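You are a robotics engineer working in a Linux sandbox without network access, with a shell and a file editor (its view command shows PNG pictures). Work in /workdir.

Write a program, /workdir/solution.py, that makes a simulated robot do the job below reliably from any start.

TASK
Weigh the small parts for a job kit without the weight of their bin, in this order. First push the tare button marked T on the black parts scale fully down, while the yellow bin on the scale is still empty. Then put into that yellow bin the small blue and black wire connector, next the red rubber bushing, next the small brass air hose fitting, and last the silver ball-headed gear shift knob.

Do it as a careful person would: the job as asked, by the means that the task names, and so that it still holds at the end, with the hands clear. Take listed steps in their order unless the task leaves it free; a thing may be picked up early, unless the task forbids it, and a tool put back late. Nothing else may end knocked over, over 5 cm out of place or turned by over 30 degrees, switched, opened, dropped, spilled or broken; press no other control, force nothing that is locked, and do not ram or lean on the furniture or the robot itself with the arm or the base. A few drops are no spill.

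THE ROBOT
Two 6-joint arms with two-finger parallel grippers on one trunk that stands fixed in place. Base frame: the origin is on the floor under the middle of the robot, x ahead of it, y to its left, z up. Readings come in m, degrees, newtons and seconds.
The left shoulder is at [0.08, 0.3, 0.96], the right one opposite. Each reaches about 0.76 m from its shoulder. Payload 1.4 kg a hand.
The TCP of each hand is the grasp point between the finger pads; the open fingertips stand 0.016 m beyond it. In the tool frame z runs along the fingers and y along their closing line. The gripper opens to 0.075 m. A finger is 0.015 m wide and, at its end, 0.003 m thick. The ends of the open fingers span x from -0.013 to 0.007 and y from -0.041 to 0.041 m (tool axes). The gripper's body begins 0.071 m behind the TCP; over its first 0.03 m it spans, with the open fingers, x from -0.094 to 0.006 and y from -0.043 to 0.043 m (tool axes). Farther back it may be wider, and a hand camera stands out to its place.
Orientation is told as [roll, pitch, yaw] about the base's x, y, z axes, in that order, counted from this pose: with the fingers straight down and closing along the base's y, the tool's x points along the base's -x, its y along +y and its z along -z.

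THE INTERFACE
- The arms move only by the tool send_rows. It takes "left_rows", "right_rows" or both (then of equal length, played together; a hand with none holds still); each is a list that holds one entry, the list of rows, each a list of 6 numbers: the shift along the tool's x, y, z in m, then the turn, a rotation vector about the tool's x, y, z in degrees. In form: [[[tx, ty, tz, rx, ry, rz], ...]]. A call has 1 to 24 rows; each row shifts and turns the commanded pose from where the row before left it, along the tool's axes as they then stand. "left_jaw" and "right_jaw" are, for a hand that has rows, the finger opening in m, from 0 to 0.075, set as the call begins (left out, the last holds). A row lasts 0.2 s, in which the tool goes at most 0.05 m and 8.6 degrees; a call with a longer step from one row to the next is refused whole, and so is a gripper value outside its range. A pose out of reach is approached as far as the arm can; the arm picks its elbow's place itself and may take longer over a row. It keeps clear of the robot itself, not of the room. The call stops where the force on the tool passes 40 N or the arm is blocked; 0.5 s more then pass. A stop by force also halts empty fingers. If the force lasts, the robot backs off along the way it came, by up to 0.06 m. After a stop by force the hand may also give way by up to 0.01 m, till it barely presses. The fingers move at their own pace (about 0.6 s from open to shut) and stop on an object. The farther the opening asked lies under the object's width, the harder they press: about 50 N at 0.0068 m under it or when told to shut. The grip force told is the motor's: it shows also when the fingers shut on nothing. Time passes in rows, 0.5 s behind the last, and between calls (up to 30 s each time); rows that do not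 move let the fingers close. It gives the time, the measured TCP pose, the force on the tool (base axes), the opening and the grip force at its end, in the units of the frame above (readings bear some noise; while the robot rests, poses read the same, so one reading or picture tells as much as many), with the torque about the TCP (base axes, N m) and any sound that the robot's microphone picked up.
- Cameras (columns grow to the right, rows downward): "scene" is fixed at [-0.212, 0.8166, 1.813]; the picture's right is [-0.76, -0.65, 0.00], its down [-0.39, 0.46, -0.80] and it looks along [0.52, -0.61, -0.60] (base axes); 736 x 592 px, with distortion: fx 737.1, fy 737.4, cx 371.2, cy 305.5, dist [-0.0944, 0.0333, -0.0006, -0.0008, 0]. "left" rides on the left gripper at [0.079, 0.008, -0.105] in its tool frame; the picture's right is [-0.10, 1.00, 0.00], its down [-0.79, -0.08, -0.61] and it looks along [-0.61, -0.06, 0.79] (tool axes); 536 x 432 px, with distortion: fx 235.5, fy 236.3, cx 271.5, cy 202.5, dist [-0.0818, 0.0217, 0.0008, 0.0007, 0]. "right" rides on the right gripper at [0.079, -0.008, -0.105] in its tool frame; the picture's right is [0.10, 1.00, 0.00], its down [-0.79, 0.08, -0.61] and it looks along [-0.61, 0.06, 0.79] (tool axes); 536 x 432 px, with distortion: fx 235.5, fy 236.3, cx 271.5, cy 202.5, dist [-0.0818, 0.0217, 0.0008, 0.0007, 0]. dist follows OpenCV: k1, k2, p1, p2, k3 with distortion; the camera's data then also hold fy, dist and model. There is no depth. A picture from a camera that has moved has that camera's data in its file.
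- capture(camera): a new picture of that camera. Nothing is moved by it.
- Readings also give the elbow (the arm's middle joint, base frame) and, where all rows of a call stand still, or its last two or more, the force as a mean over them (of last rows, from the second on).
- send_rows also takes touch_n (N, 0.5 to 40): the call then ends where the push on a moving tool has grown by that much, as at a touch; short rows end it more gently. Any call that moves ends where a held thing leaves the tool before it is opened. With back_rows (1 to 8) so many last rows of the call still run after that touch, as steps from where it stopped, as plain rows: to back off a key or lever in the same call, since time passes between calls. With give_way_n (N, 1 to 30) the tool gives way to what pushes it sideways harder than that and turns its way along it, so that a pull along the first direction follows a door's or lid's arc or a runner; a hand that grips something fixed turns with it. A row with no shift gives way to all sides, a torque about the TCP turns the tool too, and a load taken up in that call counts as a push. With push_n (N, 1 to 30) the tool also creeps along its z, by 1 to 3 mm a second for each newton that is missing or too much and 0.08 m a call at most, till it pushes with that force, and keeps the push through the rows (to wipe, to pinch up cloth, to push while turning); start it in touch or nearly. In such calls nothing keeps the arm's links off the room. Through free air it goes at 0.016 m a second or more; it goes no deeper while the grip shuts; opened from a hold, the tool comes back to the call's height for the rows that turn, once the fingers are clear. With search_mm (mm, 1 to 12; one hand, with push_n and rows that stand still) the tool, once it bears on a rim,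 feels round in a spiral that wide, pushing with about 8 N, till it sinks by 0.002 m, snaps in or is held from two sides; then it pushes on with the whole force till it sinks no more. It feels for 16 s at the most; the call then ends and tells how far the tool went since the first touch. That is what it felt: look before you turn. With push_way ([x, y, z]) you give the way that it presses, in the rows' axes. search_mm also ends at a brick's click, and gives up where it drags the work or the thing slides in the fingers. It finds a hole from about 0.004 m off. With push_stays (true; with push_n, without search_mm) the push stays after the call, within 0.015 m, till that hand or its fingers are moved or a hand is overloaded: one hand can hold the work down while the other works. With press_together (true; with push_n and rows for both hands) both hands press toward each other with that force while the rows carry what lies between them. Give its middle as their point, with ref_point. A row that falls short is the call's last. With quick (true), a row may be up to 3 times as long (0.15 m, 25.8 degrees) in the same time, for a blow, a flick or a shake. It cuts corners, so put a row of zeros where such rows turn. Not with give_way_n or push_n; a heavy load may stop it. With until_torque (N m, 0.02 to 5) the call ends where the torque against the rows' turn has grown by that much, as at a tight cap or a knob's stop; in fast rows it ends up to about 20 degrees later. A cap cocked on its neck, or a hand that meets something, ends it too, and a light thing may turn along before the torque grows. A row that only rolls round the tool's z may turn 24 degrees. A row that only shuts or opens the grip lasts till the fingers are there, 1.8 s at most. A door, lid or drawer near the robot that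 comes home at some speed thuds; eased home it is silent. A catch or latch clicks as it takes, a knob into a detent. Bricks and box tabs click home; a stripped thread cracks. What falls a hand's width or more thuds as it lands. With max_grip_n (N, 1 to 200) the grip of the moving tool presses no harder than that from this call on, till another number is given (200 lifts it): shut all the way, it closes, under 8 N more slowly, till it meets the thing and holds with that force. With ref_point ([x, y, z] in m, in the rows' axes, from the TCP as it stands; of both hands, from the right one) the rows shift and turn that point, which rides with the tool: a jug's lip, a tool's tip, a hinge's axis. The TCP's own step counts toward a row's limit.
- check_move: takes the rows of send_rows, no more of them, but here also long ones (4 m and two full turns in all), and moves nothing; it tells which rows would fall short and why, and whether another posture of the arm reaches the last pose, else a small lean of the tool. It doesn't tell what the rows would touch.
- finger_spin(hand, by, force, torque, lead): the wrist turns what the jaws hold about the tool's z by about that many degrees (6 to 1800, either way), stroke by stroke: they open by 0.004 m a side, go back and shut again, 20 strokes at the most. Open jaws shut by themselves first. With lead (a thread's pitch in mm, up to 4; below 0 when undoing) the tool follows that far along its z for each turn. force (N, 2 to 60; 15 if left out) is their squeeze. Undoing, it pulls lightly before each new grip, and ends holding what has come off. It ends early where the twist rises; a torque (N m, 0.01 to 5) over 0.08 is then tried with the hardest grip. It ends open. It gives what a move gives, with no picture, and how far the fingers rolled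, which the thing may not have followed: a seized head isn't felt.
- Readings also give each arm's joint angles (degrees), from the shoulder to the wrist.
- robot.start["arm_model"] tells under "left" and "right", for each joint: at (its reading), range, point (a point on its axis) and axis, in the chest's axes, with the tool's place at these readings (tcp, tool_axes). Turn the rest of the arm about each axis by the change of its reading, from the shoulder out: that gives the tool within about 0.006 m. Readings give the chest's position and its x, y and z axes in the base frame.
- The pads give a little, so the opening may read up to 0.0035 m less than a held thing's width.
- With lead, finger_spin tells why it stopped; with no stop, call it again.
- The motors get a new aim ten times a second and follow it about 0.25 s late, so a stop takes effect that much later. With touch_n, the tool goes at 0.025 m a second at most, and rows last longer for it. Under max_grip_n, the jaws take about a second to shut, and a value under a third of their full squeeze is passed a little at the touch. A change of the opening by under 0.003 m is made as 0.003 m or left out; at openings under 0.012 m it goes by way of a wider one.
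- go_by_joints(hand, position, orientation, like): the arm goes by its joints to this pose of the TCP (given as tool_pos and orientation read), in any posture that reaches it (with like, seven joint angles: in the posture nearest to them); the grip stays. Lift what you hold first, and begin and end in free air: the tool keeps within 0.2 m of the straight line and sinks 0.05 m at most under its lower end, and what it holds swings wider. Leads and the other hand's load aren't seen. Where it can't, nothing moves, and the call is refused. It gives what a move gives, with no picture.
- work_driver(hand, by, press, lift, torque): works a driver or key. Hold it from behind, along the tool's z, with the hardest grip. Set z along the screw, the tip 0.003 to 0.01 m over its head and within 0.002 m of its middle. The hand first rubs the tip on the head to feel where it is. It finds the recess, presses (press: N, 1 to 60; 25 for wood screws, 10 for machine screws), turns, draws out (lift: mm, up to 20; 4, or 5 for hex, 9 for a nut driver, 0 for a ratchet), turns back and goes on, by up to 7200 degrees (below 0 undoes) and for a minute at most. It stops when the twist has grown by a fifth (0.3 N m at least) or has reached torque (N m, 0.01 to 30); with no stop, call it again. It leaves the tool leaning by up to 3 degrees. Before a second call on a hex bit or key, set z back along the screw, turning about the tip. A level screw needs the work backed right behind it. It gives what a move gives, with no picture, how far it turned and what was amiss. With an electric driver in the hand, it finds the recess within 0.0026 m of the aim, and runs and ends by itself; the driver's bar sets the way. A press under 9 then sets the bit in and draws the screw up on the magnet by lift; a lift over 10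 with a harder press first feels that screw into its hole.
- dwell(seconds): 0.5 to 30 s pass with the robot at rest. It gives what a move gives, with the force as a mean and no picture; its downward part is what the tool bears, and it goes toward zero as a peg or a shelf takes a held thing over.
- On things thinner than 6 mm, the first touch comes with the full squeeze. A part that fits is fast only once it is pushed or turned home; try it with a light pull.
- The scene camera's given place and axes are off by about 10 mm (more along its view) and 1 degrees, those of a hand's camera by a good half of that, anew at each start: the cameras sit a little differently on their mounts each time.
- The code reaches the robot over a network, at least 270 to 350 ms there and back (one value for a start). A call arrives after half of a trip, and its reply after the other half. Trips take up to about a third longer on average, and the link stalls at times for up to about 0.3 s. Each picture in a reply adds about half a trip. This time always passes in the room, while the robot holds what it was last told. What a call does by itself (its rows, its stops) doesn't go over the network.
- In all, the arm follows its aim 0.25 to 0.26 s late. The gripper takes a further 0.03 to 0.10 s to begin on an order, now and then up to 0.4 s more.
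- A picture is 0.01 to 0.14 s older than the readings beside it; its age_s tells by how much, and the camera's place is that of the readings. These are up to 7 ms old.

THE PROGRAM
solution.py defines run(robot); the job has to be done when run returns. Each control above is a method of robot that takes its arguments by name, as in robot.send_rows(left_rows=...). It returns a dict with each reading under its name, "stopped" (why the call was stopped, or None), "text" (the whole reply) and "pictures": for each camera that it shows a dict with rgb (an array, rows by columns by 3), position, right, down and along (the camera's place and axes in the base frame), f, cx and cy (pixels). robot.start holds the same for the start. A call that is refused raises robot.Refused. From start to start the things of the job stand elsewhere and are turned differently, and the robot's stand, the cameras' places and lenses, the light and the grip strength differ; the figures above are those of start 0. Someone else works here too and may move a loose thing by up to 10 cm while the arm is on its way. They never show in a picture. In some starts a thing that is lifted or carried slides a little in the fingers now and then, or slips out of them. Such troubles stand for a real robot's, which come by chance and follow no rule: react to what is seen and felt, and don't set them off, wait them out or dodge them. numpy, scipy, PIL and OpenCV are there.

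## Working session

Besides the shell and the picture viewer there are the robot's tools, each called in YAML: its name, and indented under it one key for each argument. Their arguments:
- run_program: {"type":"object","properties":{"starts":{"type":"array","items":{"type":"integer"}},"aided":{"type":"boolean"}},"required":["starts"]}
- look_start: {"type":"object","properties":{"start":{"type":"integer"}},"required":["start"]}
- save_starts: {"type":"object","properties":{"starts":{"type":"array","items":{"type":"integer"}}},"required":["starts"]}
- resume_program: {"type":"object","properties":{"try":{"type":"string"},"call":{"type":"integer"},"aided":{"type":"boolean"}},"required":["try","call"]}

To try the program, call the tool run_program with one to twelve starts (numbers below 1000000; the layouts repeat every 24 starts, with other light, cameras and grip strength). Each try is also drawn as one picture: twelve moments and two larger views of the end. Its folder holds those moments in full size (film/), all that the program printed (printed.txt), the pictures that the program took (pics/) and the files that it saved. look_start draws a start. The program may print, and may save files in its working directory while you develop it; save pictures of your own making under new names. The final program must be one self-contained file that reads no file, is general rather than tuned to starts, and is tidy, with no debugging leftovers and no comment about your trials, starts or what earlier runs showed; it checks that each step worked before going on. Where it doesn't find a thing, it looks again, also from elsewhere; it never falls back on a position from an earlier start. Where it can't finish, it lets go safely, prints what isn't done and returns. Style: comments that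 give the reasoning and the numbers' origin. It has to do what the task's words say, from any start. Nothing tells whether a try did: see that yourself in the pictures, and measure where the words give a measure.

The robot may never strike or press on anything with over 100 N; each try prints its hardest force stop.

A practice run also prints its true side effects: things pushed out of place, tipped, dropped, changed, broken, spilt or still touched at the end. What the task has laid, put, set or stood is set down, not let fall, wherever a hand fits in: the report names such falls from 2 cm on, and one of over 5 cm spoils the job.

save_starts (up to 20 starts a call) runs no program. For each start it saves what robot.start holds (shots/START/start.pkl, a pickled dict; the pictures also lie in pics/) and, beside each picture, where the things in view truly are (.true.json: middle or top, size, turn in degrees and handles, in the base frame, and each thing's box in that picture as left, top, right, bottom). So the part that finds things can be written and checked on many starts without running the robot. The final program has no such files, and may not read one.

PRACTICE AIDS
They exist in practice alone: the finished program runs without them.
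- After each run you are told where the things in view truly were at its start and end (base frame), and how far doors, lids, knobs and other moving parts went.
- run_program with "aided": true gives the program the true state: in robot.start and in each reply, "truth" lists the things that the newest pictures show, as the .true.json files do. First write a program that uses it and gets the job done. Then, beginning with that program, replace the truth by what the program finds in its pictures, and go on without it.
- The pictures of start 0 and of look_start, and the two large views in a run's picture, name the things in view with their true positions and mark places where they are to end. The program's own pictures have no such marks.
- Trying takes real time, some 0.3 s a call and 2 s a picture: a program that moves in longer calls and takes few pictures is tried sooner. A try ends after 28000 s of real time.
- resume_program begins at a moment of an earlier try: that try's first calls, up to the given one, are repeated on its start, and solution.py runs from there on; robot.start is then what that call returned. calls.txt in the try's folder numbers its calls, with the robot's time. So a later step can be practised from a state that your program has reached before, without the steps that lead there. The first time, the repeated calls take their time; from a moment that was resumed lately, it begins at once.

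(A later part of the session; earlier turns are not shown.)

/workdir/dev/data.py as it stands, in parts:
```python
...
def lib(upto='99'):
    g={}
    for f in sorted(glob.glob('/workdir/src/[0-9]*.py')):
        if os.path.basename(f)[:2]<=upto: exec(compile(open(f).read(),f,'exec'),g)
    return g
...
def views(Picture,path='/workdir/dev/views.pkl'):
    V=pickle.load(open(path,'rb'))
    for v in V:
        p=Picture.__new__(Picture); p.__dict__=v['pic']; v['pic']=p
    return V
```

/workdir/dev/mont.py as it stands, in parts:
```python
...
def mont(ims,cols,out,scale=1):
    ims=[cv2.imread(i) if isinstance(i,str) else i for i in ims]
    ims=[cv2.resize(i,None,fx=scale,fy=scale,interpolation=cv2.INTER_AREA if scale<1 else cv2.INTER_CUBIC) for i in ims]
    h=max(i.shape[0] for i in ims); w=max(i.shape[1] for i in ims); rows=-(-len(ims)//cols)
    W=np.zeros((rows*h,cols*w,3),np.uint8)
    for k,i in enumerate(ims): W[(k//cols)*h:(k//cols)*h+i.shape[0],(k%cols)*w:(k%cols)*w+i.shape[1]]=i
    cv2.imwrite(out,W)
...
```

```bash
cd /workdir && cat src/60_planning.py dev/e3.py dev/data.py dev/t2.py
```

```text
# ------------------------------------------------------------------- planning

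# The scale's plate in the bin's frame, and the floor of the bin.
SCALE_X, SCALE_Y = (-0.128, 0.092), (-0.085, 0.085)
BIN_FLOOR = PLATE + BIN_WALL
# The camera's housing meets a level top 0.016 to 0.018 m below the lens.
CAMERA_RADIUS = 0.018


class Terrain:
    """Height map of the bench, the scale, the bin and the given parts."""

    CELL, CORNER, SHAPE = 0.002, np.array([-0.2, -1.0]), (700, 1000)

    def __init__(self, bin_frame, parts):
        self.bin_frame, self.swollen = bin_frame, {}
        self.height = np.full(self.SHAPE, BENCH, np.float32)
        x, y = grid(np.arange(*SCALE_X, 0.001), np.arange(-0.1, 0.1, 0.001)).T
        inset = np.minimum(BIN_HALF_WIDTH - abs(x), BIN_HALF_LENGTH - abs(y))
        rim = np.interp(y, [BIN_SLOPE_START, BIN_HALF_LENGTH], [BIN_HEIGHT, BIN_FRONT_HEIGHT])
        z = np.select([inset > BIN_WALL, inset > 0, abs(y) < SCALE_Y[1]], [BIN_WALL, rim, 0], -1)
        self.add(out_of(bin_frame, np.c_[x, y, z]))
        for kind, frame in parts:
            for piece in kind.pieces:
                # Lines between all pairs of its points fill a convex piece.
                pairs = out_of(frame, piece)
                self.add(np.linspace(pairs[:, None], pairs[None], 9).reshape(-1, 3))

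    def cells(self, points):
        cell = np.rint((points[..., :2] - self.CORNER) / self.CELL).astype(np.int32)
        return cell[..., 0] * self.SHAPE[1] + cell[..., 1]

    def add(self, points):
        np.maximum.at(self.height.reshape(-1), self.cells(points), points[:, 2])

    def sunk(self, points, margin):
        """How far the deepest point (last axis but one) lies under the top of
        anything within the margin beside it."""
        if margin not in self.swollen:
            size = 2 * round(margin / self.CELL) + 1
            disc = cv2.getStructuringElement(cv2.MORPH_ELLIPSE, (size, size))
            self.swollen[margin] = cv2.dilate(self.height, disc).reshape(-1)
        tops = self.swollen[margin].take(self.cells(points), mode="clip")
        return (tops - points[..., 2]).max(-1)


def hand_points(opening, lens):
    """Points on fingers, gripper body, camera and its stalk, in tool axes; close
    enough together that a wall with its margins cannot pass between them."""
    levels = np.r_[0.016, 0.013, np.arange(0.010, -0.072, -0.008)]
    shell = block((-0.094, 0.007), (-0.048, 0.048), (-0.10, -0.071))
    on_edge = ((shell == shell.min(0)) | (shell == shell.max(0))).sum(1) >= 2
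    ball = BALL_DIRECTIONS * CAMERA_RADIUS + lens
    stalk = np.linspace([0, 0, -0.115], lens + [0.008, 0, -0.008], 10)
    return np.concatenate([finger_points(opening, sign, levels, 3) for sign in (-1, 1)]
                          + [shell[on_edge], ball, stalk]).astype(np.float32)


BALL_DIRECTIONS = unit(np.delete(grid(*[[-1, 0, 1]] * 3), 13, 0))


class Attitudes:
    """A fan of hand orientations for working near one place.

    The arm reaches the bench only with the fingers leaning outward, by up to 60
    degrees, and the camera then hangs under the hand; so every grasp and every
    release is found by search. Each orientation is held both as it will be read
    (for the reach) and as it will truly be (for everything else).
    """

    def __init__(self, pose_filter, place, headings, tilts, rolls):
        self.chain = pose_filter.chain
        outward = place - self.chain.root
        bearing = np.degrees(np.arctan2(outward[1], outward[0]))
        angles = grid(bearing + np.asarray(headings), tilts, rolls)
        read = np.tile(pose(np.eye(3), place), (len(angles), 1, 1))
        read[:, :3, :3] = (Rotation.from_euler("ZY", angles[:, :2] * [1, -1], degrees=True)
                           * Rotation.from_matrix(FINGERS_DOWN)
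                           * Rotation.from_euler("Z", angles[:, 2:], degrees=True)).as_matrix()
        twist = pose_filter.effects(read) @ pose_filter.state
        self.read, self.shift = read[:, :3, :3], twist[:, :3]
        self.true = Rotation.from_rotvec(twist[:, 3:]).as_matrix() @ self.read
        self.veer, self.tilt, self.roll = abs(angles[:, 0] - bearing), angles[:, 1], angles[:, 2]

    def room(self, index, tcp):
        return self.chain.room(self.read[index], tcp - self.shift[index])

    def points(self, index, tcp, local):
        return (local @ self.true[index].swapaxes(-1, -2).astype(np.float32)
                + tcp[..., None, :].astype(np.float32))


def room_price(room):
    """Near a joint's limit there is little left for the last corrections."""
    return np.where(room < 4, np.inf, np.clip(18 - room, 0, None) / 20)


def trespass(points, free_area):
    """How far points reach beyond the area that is known to be clear. Other
    things stand around it, so leaning out over them has its price."""
    sides = ConvexHull(free_area[:, :2]).equations
    return np.clip((points[..., :2] @ sides[:, :2].T + sides[:, 2]).max((-1, -2)), 0, None)


Grasp = namedtuple("Grasp", "price tool width opening")


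def plan_grasps(hand, kind, frame, terrain, free_area):
    """Collision-free grasps of a part, cheapest first and unlike each other."""
    fan = Attitudes(hand.filter, out_of(frame, middle(kind)), np.arange(-72, 73, 8),
                    np.arange(6, 68, 3), np.arange(-96, 97, 8))
    closing = fan.true[:, :, 1]
    slant = np.degrees(np.arcsin(abs(closing[:, 2])))
    found = []
    for grip in kind.grips:
        skew = np.zeros(len(slant))
        if grip.along is not None:
            skew = np.degrees(np.arccos(np.minimum(abs(closing @ frame[:3, :3] @ grip.along), 1)))
        if grip.around is not None:
            skew = np.degrees(np.arcsin(abs(closing @ frame[:3, :3] @ grip.around)))
        index = np.flatnonzero((skew < 20) & (slant < 25))
        base = (grip.price + (skew / 14) ** 2 + (slant / 16) ** 2 + (fan.veer / 60) ** 2
                + (fan.tilt / 70) ** 2)
        # 12 mm of air on either side of the part, or 6 mm where it is tight; the
        # part sits on the pads' middle line, at the TCP or nearer the tips.
        for (air, air_price), (seat, seat_price) in product(
                [(0.012, 0), (0.006, 0.8)],
                [((-0.004, 0, 0.001), 0), ((-0.002, 0, 0.006), 0.2), ((0, 0, 0.010), 0.7)]):
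            opening = min(grip.width + 2 * air, FULLY_OPEN)
            tcp = out_of(frame, grip.point) - fan.true[index] @ seat
            near = fan.room(index, tcp) > 4
            tried, tcp = index[near], tcp[near]
            points = fan.points(tried, tcp, hand_points(opening, hand.lens))
            # The hand keeps 2.5 mm over what is under it; up to 4 mm of that
            # may be won by gripping higher.
            rise = np.clip(terrain.sunk(points, 0.002) + 0.0025, 0, None)
            tcp = tcp + rise[:, None] * UP
            tight = terrain.sunk(points, 0.006) > rise + 0.002
            price = (base[tried] + air_price + seat_price + rise / 0.004 + 0.5 * tight
                     + room_price(fan.room(tried, tcp))
                     + (trespass(points[:, ::3], free_area) / 0.03) ** 2)
            found += [Grasp(price[k], pose(fan.true[tried[k]], tcp[k]), grip.width, opening)
                      for k in np.argsort(price + 1e3 * (rise > 0.004))[:150]
                      if rise[k] <= 0.004 and np.isfinite(price[k])]
    chosen = []
    for grasp in sorted(found, key=lambda grasp: grasp.price):
        if len(chosen) == 30 or chosen and grasp.price > chosen[0].price + 3:
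            break
        # Unlike: turned by some 15 degrees or shifted by 4 mm.
        if all(np.abs((grasp.tool - other.tool)[:3] / [0.25, 0.25, 0.25, 0.004]).max() > 1
               for other in chosen):
            chosen.append(grasp)
    return chosen


Release = namedtuple("Release", "price tool fall")
# The jaws open by this much to let go; more would only need room in the bin.
LET_GO = 0.012


class ReleasePlanner:
    """Where and how one hand can let a part go low inside the bin."""

    def __init__(self, hand, terrain, width):
        self.terrain = terrain
        spots = out_of(terrain.bin_frame, grid(
            np.arange(-0.04, 0.041, 0.008), np.arange(-0.075, 0.076, 0.01), [0.025]))
        self.fan = fan = Attitudes(hand.filter, spots.mean(0), np.arange(-48, 49, 12),
                                   np.arange(8, 73, 4), np.arange(-108, 109, 12))
        shape = hand_points(width + LET_GO, hand.lens)
        rows = []
        for k in range(len(fan.true)):
            tcp = spots[fan.room(k, spots - 0.01 * UP) > 4]
            # The camera alone rules out most, and is quickly tested.
            tcp = tcp[terrain.sunk(fan.points(k, tcp, shape[-36:]), 0.004) < 0.035]
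            points = fan.points(k, tcp, shape)
            lowest = tcp[:, 2] + terrain.sunk(points, 0.004) + 0.003
            roomy = tcp[:, 2] + terrain.sunk(points, 0.010) + 0.003
            rows.append(np.c_[np.full(len(tcp), k), tcp[:, :2], lowest, roomy][
                lowest < BIN_FLOOR + 0.06])
        rows = np.concatenate(rows)
        self.index, self.tcp, self.roomy = rows[:, 0].astype(int), rows[:, 1:4], rows[:, 4]

    def best(self, kind, held):
        """The cheapest release of a part whose pose in the tool frame is held."""
        if len(self.index) == 0:
            return None
        outer = body(kind)[ConvexHull(body(kind)).vertices]
        points = self.fan.points(self.index, self.tcp, out_of(held, outer).astype(np.float32))
        rise = np.clip(self.terrain.sunk(points, 0.006) + 0.001, 0, None)
        tcp = self.tcp + rise[:, None] * UP
        turned = self.fan.true[self.index]
        centre = into(self.terrain.bin_frame, tcp + turned @ out_of(held, middle(kind)))
        fall = centre[:, 2] - BIN_WALL - kind.low_middle
        inside = np.all(abs(centre[:, :2]) < [BIN_HALF_WIDTH - 0.01, BIN_HALF_LENGTH - 0.01], 1)
        tight = (np.clip(self.roomy - tcp[:, 2], 0, 0.01)
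                 + np.clip(self.terrain.sunk(points, 0.012) - rise, 0, 0.01))
        # A fall of 2 cm is no longer setting down, hence the steep rise toward it.
        price = ((np.clip(fall, 0, None) / 0.009) ** 2 + tight / 0.012
                 + abs(centre[:, 1] - kind.spot) / 0.04 + abs(centre[:, 0]) / 0.1
                 + (self.fan.veer[self.index] / 60) ** 2 + (self.fan.roll[self.index] / 150) ** 2
                 + room_price(self.fan.room(self.index, tcp)) + np.where(inside, 0, np.inf))
        k = price.argmin()
        return Release(price[k], pose(turned[k], tcp[k]), fall[k]) if price[k] < np.inf else None
import pickle
class H:
    def __init__(s,robot,side):
        s.robot,s.side=robot,side; s.r=robot.start; s.chain=Chain(robot.start,side); s.cmd=s.read()
        s.told=np.linalg.inv(s.cmd)@Picture(robot.start['pictures'][side]).frame
    def read(s): return pose(Rotation.from_euler('xyz',s.r[s.side+'_orientation'],degrees=True).as_matrix()@FINGERS_DOWN,s.r[s.side+'_tool_pos'])
    def send(s,G,step=0.03,tag=None,**kw):
        A=s.cmd; d=G[:3,3]-A[:3,3]; w=turn_vector(A[:3,:3].T@G[:3,:3]); n=int(max(1,np.ceil(np.linalg.norm(d)/step),np.ceil(np.degrees(np.linalg.norm(w))/8)))
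        rows=[[*map(float,(A[:3,:3]@turn(w*i/n)).T@d/n),*map(float,np.degrees(w/n))] for i in range(n)]
        s.r=s.robot.send_rows(**{s.side+'_rows':[rows]},**kw); s.cmd=G
        if tag is not None: print(tag,'t',s.r['clock'],s.r['stopped'],'cmd-read',(twist_between(s.read(),G)[:3]*1000).round(1),'tip',(out_of(s.F.true(s.read()),FINGERTIP)*1000).round(1),'F',s.r[s.side+'_ft_force'])
    def pic(s): return Picture(s.robot.capture(camera=s.side)['pictures'][s.side])
    def look(s):
        p=s.pic(); rd=p.frame@np.linalg.inv(s.told); p.hidden=hand_silhouette(p,s.mount,s.r[s.side+'_width']); print('look',s.F.correct(p,rd,s.mount)); return p
    def settle(s,G,gain,n=4):
        o=[]
        for i in range(n):
            e=twist_between(s.read(),s.F.to_read(G)); o.append((e[:3]*1000).round(1))
            s.send(shifted(s.cmd,gain*e[:3]))
        print('settle',gain,*o,(twist_between(s.read(),s.F.to_read(G))[:3]*1000).round(1))
def run(robot):
    T={t['name']:t for t in robot.start['truth']}; B=flat_pose(*T['parts bin']['centre'][:2],PLATE,0)
    for side,sg in(('right',-1),('left',1)):
        h=H(robot,side); h.F=PoseFilter(h.chain,B)
        h.send(pose(FINGERS_DOWN,[0.3,sg*0.3,1.0])); h.send(pose(hand_axes(0,62,0),[0.4,sg*0.3,1.22]))
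        h.mount,sh=fit_mount(h.told,[(h.pic(),0.075)])
        L=pose(hand_axes(-sg*20,33,0),[0.4,sg*0.18,1.13]); h.send(L); h.look()
        if side=='right':
            b=np.array(T['parts scale tare button']['handles'][0]); R=hand_axes(30,34,0)
            G=pose(R,b-R@FINGERTIP)
            h.send(h.F.to_read(shifted(G,0.06*UP)),right_jaw=0.0); h.look(); h.settle(shifted(G,0.06*UP),0.0); h.settle(shifted(G,0.06*UP),1.0)
            h.send(shifted(h.cmd,-0.045*UP),0.01); h.look(); h.settle(shifted(G,0.012*UP),0.7)
            for i in range(9): h.send(shifted(h.cmd,-0.003*UP),tag='press')
            h.send(shifted(h.cmd,0.06*UP),0.01,tag='up'); h.look()
        else:
            G=pose(hand_axes(3,66,0),[0.66,0.33,1.0]); h.send(h.F.to_read(shifted(G,0.05*UP))); h.look(); h.send(h.F.to_read(G)); h.settle(G,0.7)
            for i in range(14):
                h.send(shifted(h.cmd,-0.004*UP),tag='cam %.1f'%((h.F.true(h.read())@h.told)[2,3]*1000-930))
                if h.r['left_ft_force'][2]>22 or h.r['stopped']: break
            print(twist_between(h.told,h.mount)); robot.capture(camera='scene'); h.pic()
            h.send(shifted(h.cmd,0.1*UP))
        h.send(L)
import pickle,glob,sys,os
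def lib(upto='99'):
    g={}
    for f in sorted(glob.glob('/workdir/src/[0-9]*.py')):
        if os.path.basename(f)[:2]<=upto: exec(compile(open(f).read(),f,'exec'),g)
    return g
def survey(path):
    L=pickle.load(open(path,'rb')); V={'left':[],'right':[]}; last={}
    for l in L:
        if l[0]=='move': last[l[1]]=l[3]
        if l[0]=='cap' and l[1]!='scene': V[l[1]].append((l[3]['pictures'][l[1]],last[l[1]]))
    return L[0][3],V
def views(Picture,path='/workdir/dev/views.pkl'):
    V=pickle.load(open(path,'rb'))
    for v in V:
        p=Picture.__new__(Picture); p.__dict__=v['pic']; v['pic']=p
    return V
from data import *; globals().update(lib('60'))
import json,time,types
np.set_printoptions(suppress=True,linewidth=170,precision=3)
NAMES=dict(zip([k.name for k in JOB_ORDER],['wire connector','sway bar bushing','air fitting','shift knob']))
def tframe(k,t):
    F=flat_pose(*t['centre'][:2],BENCH,np.radians(t['yaw']))
    return shifted(F,-0.02*F[:3,0]) if k is KNOB else F
def desc(h,T):
    z=T[:3,2]; hd=np.degrees(np.arctan2(z[1],z[0])); tl=np.degrees(np.arccos(-z[2])); rl=np.degrees(turn_vector(hand_axes(hd,tl,0).T@T[:3,:3])[2])
    return 'h%4d t%3d r%4d room%3d'%(hd,tl,rl,h.filter.chain.room(T[:3,:3],T[:3,3]))
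for s in map(int,sys.argv[1:]):
    st=pickle.load(open(f'../shots/{s}/start.pkl','rb')); T={}
    for c in('scene','left','right'): T.update({t['name']:t for t in json.load(open(f'../shots/{s}/pics/000_{c}.true.json'))['things']})
    B=flat_pose(*T['parts bin']['centre'][:2],PLATE,0); parts={k.name:(k,tframe(k,T[NAMES[k.name]])) for k in JOB_ORDER}
    free=np.r_[out_of(B,grid(SCALE_X,SCALE_Y,[0])),np.concatenate([f[:3,3]+0.045*BALL_DIRECTIONS for k,f in parts.values()]),grid([0.1,0.4],[-0.4,0.4],[0])]
    print(s,B[:2,3])
    for k in JOB_ORDER:
        t0=time.time(); side='right' if k in (CONNECTOR,BUSHING) else 'left'
        h=types.SimpleNamespace(filter=PoseFilter(Chain(st,side),B),lens=np.array([0.079,0.008*(1 if side=='left' else -1),-0.105]))
        F=parts[k.name][1]; G=plan_grasps(h,k,F,Terrain(B,parts.values()),free); del parts[k.name]; t1=time.time()
        if not G: print('  ',k.name,'NO GRASP'); continue
        ter=Terrain(B,parts.values()); RP={}; o=[]
        for g in G:
            if g.width not in RP: RP[g.width]=ReleasePlanner(h,ter,g.width)
            r=RP[g.width].best(k,np.linalg.inv(g.tool)@F)
            if r: o.append((g.price+r.price,g,r))
        if not o: print('  ',k.name,'NO RELEASE'); continue
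        _,g,r=min(o,key=lambda x:x[0]); P=r.tool@np.linalg.inv(g.tool)@F; parts[k.name]=(k,P)
        print('   %-6s g%.1f w%d %s | r%.1f fall %2d %s at %s  %.0f+%.0fs'%(k.name.split()[1][:6],g.price,g.width*1000,desc(h,g.tool),r.price,r.fall*1000,desc(h,r.tool),(into(B,out_of(P,middle(k)))[:2]*1000).round(),t1-t0,time.time()-t1))
```

```bash
cd /workdir && ls runs pics dev && ls -la dev/*.pkl; cat dev/views.py dev/e2.py dev/mont.py dev/g3.py; cat shots/3/pics/000_scene.true.json | head -80
```

```text
dev:
Tw6.pkl
cam.py
data.py
e1.py
e2.py
e3.py
f1.py
g1.py
g2.py
g3.py
kin.py
mont.py
sfm.py
sfm6.pkl
t1.py
t2.py
views.pkl
views.py
ws.py

pics:
a.png
b.png
m0.png
m1.png

runs:
002_start1
003_start6
004_start6
005_start0
005_start11
005_start14
005_start18
005_start2
005_start4
005_start8
005_start9
006_start6
-rw-r--r-- 1 agent agent     24666 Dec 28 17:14 dev/Tw6.pkl
-rw-r--r-- 1 agent agent    267232 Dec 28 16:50 dev/sfm6.pkl
-rw-r--r-- 1 agent agent 118641943 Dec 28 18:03 dev/views.pkl
from data import *; globals().update(lib('30'))
from kin import read_pose
out=[]
for p in sorted(glob.glob('../runs/005_*/log.pkl')):
    st,V=survey(p); T={t['name']:t for t in st['truth']}; B=flat_pose(*T['parts bin']['centre'][:2],PLATE,0)
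    for s in V:
        M=np.linalg.inv(read_pose(st,s))@Picture(st['pictures'][s]).frame
        M2,sh=fit_mount(M,[(Picture(a),b[s+'_width']) for a,b in V[s][:2]])
        F=PoseFilter(Chain(st,s),B); ns=[]
        for k,(a,b) in enumerate(V[s][2:]):
            pic=Picture(a); rd=pic.frame@np.linalg.inv(M); pic.hidden=hand_silhouette(pic,M2,b[s+'_width'])
            ns.append(int(F.correct(pic,rd,M2))); out.append(dict(run=p,side=s,k=k,pic=pic.__dict__,truth=T,bin=B))
        if min(ns)<40: print(p,s,sh,ns)
pickle.dump(out,open('views.pkl','wb'))
def run(robot):
    log=[('start',None,None,robot.start)]
    tr={t['name']:t for t in robot.start['truth']}; B=np.array(tr['parts bin']['centre'])
    S={'right':-1,'left':1}; K={s:Kin(robot.start,s) for s in S}; cmd={s:read_pose(robot.start,s) for s in S}
    def go(G,jaw=None):
        rows={s:rows_between(cmd[s],G[s],0.04,8.4) for s in G}; n=max(map(len,rows.values()))
        for s in G:
            if K[s].ik(G[s]) is None: print('no ik',s,G[s][:3,3])
        rows={s:v+[[0]*6]*(n-len(v)) for s,v in rows.items()}
        for i in range(0,n,24):
            r=robot.send_rows(**{s+'_rows':[v[i:i+24]] for s,v in rows.items()},**({} if jaw is None else {s+'_jaw':jaw for s in G}))
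            if r['stopped']: print(r['stopped'])
        for s in G: cmd[s]=G[s]; log.append(('move',s,G[s],r))
    def cap(*cs):
        for c in cs: log.append(('cap',c,None,robot.capture(camera=c)))
    def P(s,daz,rr,z,tilt,roll):
        a=np.arctan2(B[1]-S[s]*0.3,B[0]-0.06)+np.radians(S[s]*daz)
        return pose(aim(np.degrees(a),tilt,roll*S[s]),[0.06+rr*np.cos(a),S[s]*0.3+rr*np.sin(a),z])
    go({s:pose(DOWN,[0.30,S[s]*0.3,1.0]) for s in S})
    park={s:pose(aim(0,62,0),[0.40,S[s]*0.3,1.22]) for s in S}
    go(park); cap(*S); go(park,0.03); cap(*S)
    look={s:P(s,10,0.36,1.13,33,0) for s in S}
    go(look,0.075); cap(*S)
    for s in S:
        for a in [(5,0.42,1.04,22,0),(3,0.50,1.09,42,0),(3,0.55,1.10,50,50),(5,0.52,1.12,40,105),(3,0.58,1.10,58,0),(3,0.50,1.10,40,-55),(0,0.55,1.12,45,-105)]:
            go({s:P(s,*a)}); cap(s)
        go({s:look[s]})
    pickle.dump(log,open('log.pkl','wb'))
import sys,cv2,numpy as np
def mont(ims,cols,out,scale=1):
    ims=[cv2.imread(i) if isinstance(i,str) else i for i in ims]
    ims=[cv2.resize(i,None,fx=scale,fy=scale,interpolation=cv2.INTER_AREA if scale<1 else cv2.INTER_CUBIC) for i in ims]
    h=max(i.shape[0] for i in ims); w=max(i.shape[1] for i in ims); rows=-(-len(ims)//cols)
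    W=np.zeros((rows*h,cols*w,3),np.uint8)
    for k,i in enumerate(ims): W[(k//cols)*h:(k//cols)*h+i.shape[0],(k%cols)*w:(k%cols)*w+i.shape[1]]=i
    cv2.imwrite(out,W)
if __name__=='__main__':
    ims=[]
    for f in sys.argv[4:]:
        i=cv2.imread(f)
        if '_left' in f or '_right' in f: i=np.ascontiguousarray(i[::-1,::-1])
        cv2.putText(i,f.split('/')[-1][:-4],(5,20),0,0.6,(0,255,0),2); ims.append(i)
    mont(ims,int(sys.argv[2]),sys.argv[1],float(sys.argv[3]))
from data import *; globals().update(lib('40'))
from mont import mont
V=views(Picture); ims=[]
for v in V:
    if v['side']!='left' or v['k'] not in (0,1,2,6): continue
    t=v['truth']['shift knob']; a=np.radians(t['yaw']); o=np.r_[t['centre'][:2],BENCH+0.018]-0.02*np.array([np.cos(a),np.sin(a),0]); pic=v['pic']
    d=unit(o-pic.frame[:3,3]); ex=unit(np.cross(d,UP)); ey=np.cross(d,ex); xs=np.arange(-.065,.065,0.0007)
    im=cv2.remap(pic.rgb[:,:,::-1].copy(),pic.project(o+xs[None,:,None]*ex+xs[:,None,None]*ey).astype(np.float32),None,cv2.INTER_LINEAR); ims.append(im)
mont(ims,8,'../pics/a.png')
{"time_s": 0.0, "things": [{"name": "parts scale tare button", "centre": [0.544, -0.165, 0.949], "handles": [[0.544, -0.165, 0.951]], "moves": "slides", "axis": [0.0, 0.0, -1.0], "now": -0.0, "shut_open": [0.0, 0.002], "box": [363, 404, 377, 413]}, {"name": "wire connector", "centre": [0.586, -0.305, 0.947], "size": [0.051, 0.02, 0.033], "yaw": 121.0, "tilt": 0, "foot_top_z": [0.93, 0.963], "box": [405, 476, 444, 520]}, {"name": "parts bin", "centre": [0.648, -0.11, 0.986], "size": [0.105, 0.18, 0.075], "yaw": 180.0, "tilt": 0, "foot_top_z": [0.948, 1.023], "box": [388, 302, 500, 426]}, {"name": "sway bar bushing", "centre": [0.685, -0.326, 0.943], "size": [0.037, 0.037, 0.027], "yaw": 128.0, "tilt": 0, "foot_top_z":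 [0.93, 0.957], "box": [493, 483, 525, 520]}, {"name": "air fitting", "centre": [0.616, 0.201, 0.949], "size": [0.019, 0.016, 0.038], "yaw": 133.0, "tilt": 0, "foot_top_z": [0.93, 0.968], "box": [370, 235, 381, 257]}, {"name": "shift knob", "centre": [0.71, 0.053, 0.947], "size": [0.072, 0.034, 0.034], "yaw": 7.0, "tilt": 0, "foot_top_z": [0.93, 0.964], "box": [428, 286, 471, 309]}, {"name": "wheel cleaner bottle", "centre": [0.627, 0.363, 1.042], "size": [0.074, 0.074, 0.225], "yaw": -120.0, "tilt": 0, "foot_top_z": [0.93, 1.155], "box": [347, 92, 388, 215]}, {"name": "parts scale", "centre": [0.63, -0.11, 0.939], "size": [0.17, 0.22, 0.018], "yaw": -90.0, "tilt": 0, "foot_top_z": [0.93, 0.948], "box": [340, 328, 515, 429]}, {"name": "bench vise screw handle", "centre": [0.461, 0.62, 0.94], "handles": [[0.458, 0.62, 0.83]], "moves": "turns", "axis": [-1.0, 0.0, 0.0], "pivot": [0.46, 0.62, 0.99], "now": -0.0, "shut_open": [-1800.0, 3600.0], "box": [264, 109, 283, 132]}, {"name": "race number card", "centre": [0.703, -0.142, 0.93], "corners": [[0.785, -0.236, 0.93], [0.816, -0.09, 0.93], [0.621, -0.047, 0.93], [0.589, -0.194, 0.931]], "top_z": 0.931, "own_corners": [[0.589, -0.194, 0.931], [0.785, -0.236, 0.93], [0.816, -0.09, 0.93], [0.621, -0.047, 0.93]], "lies_open": 1.0, "box": [407, 355, 559, 438]}, {"name": "onboard air compressor", "centre": [0.72, -0.462, 0.984], "size": [0.325, 0.11, 0.107], "yaw": -170.0, "tilt": 0, "foot_top_z": [0.93, 1.037], "box": [434, 516, 712, 618]}, {"name": "shop vacuum switch", "centre": [0.632, -0.125, 0.677], "handles": [[0.628, -0.124, 0.684]], "moves": "turns", "axis": [0.1, 0.99, 0.0], "pivot": [0.639, -0.126, 0.661], "now": -0.0, "shut_open": [0.0, 50.0]}, {"name": "bench vise jaw", "centre": [0.55, 0.62, 1.014], "moves": "slides",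 "axis": [-1.0, 0.0, 0.0], "now": 0.03, "shut_open": [0.0, 0.09], "box": [281, 73, 323, 142]}, {"name": "sunglasses", "centre": [0.795, -0.31, 0.95], "size": [0.132, 0.057, 0.042], "yaw": -180.0, "tilt": 2, "foot_top_z": [0.928, 0.973], "box": [536, 443, 638, 498]}]}
```

View /workdir/start0/pics/000_scene.png

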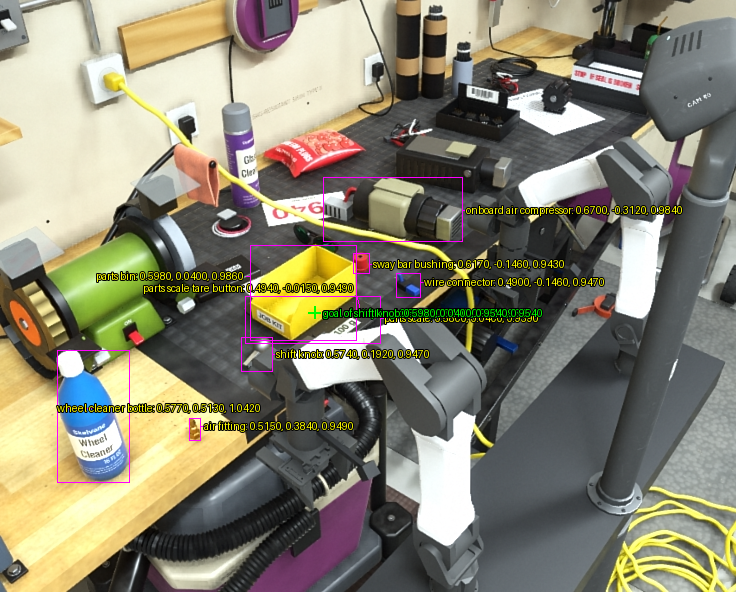

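```bash
cd /workdir/dev && cat > g4.py <<'EOF'
from data import *; globals().update(lib('40'))
from mont import mont
V=views(Picture); side=sys.argv[1]; k=int(sys.argv[2]); ims=[]
for v in V:
    if v['side']==side and v['k']==k:
        im=np.ascontiguousarray(v['pic'].rgb[::-1,::-1,::-1]); cv2.putText(im,v['run'].split('/')[2],(5,20),0,0.6,(0,255,0),2); ims.append(im)
mont(ims[:6],3,'../pics/'+sys.argv[3])
EOF
python g4.py left 0 a.png; python g4.py right 0 b.png
```

```text
(no output)
```

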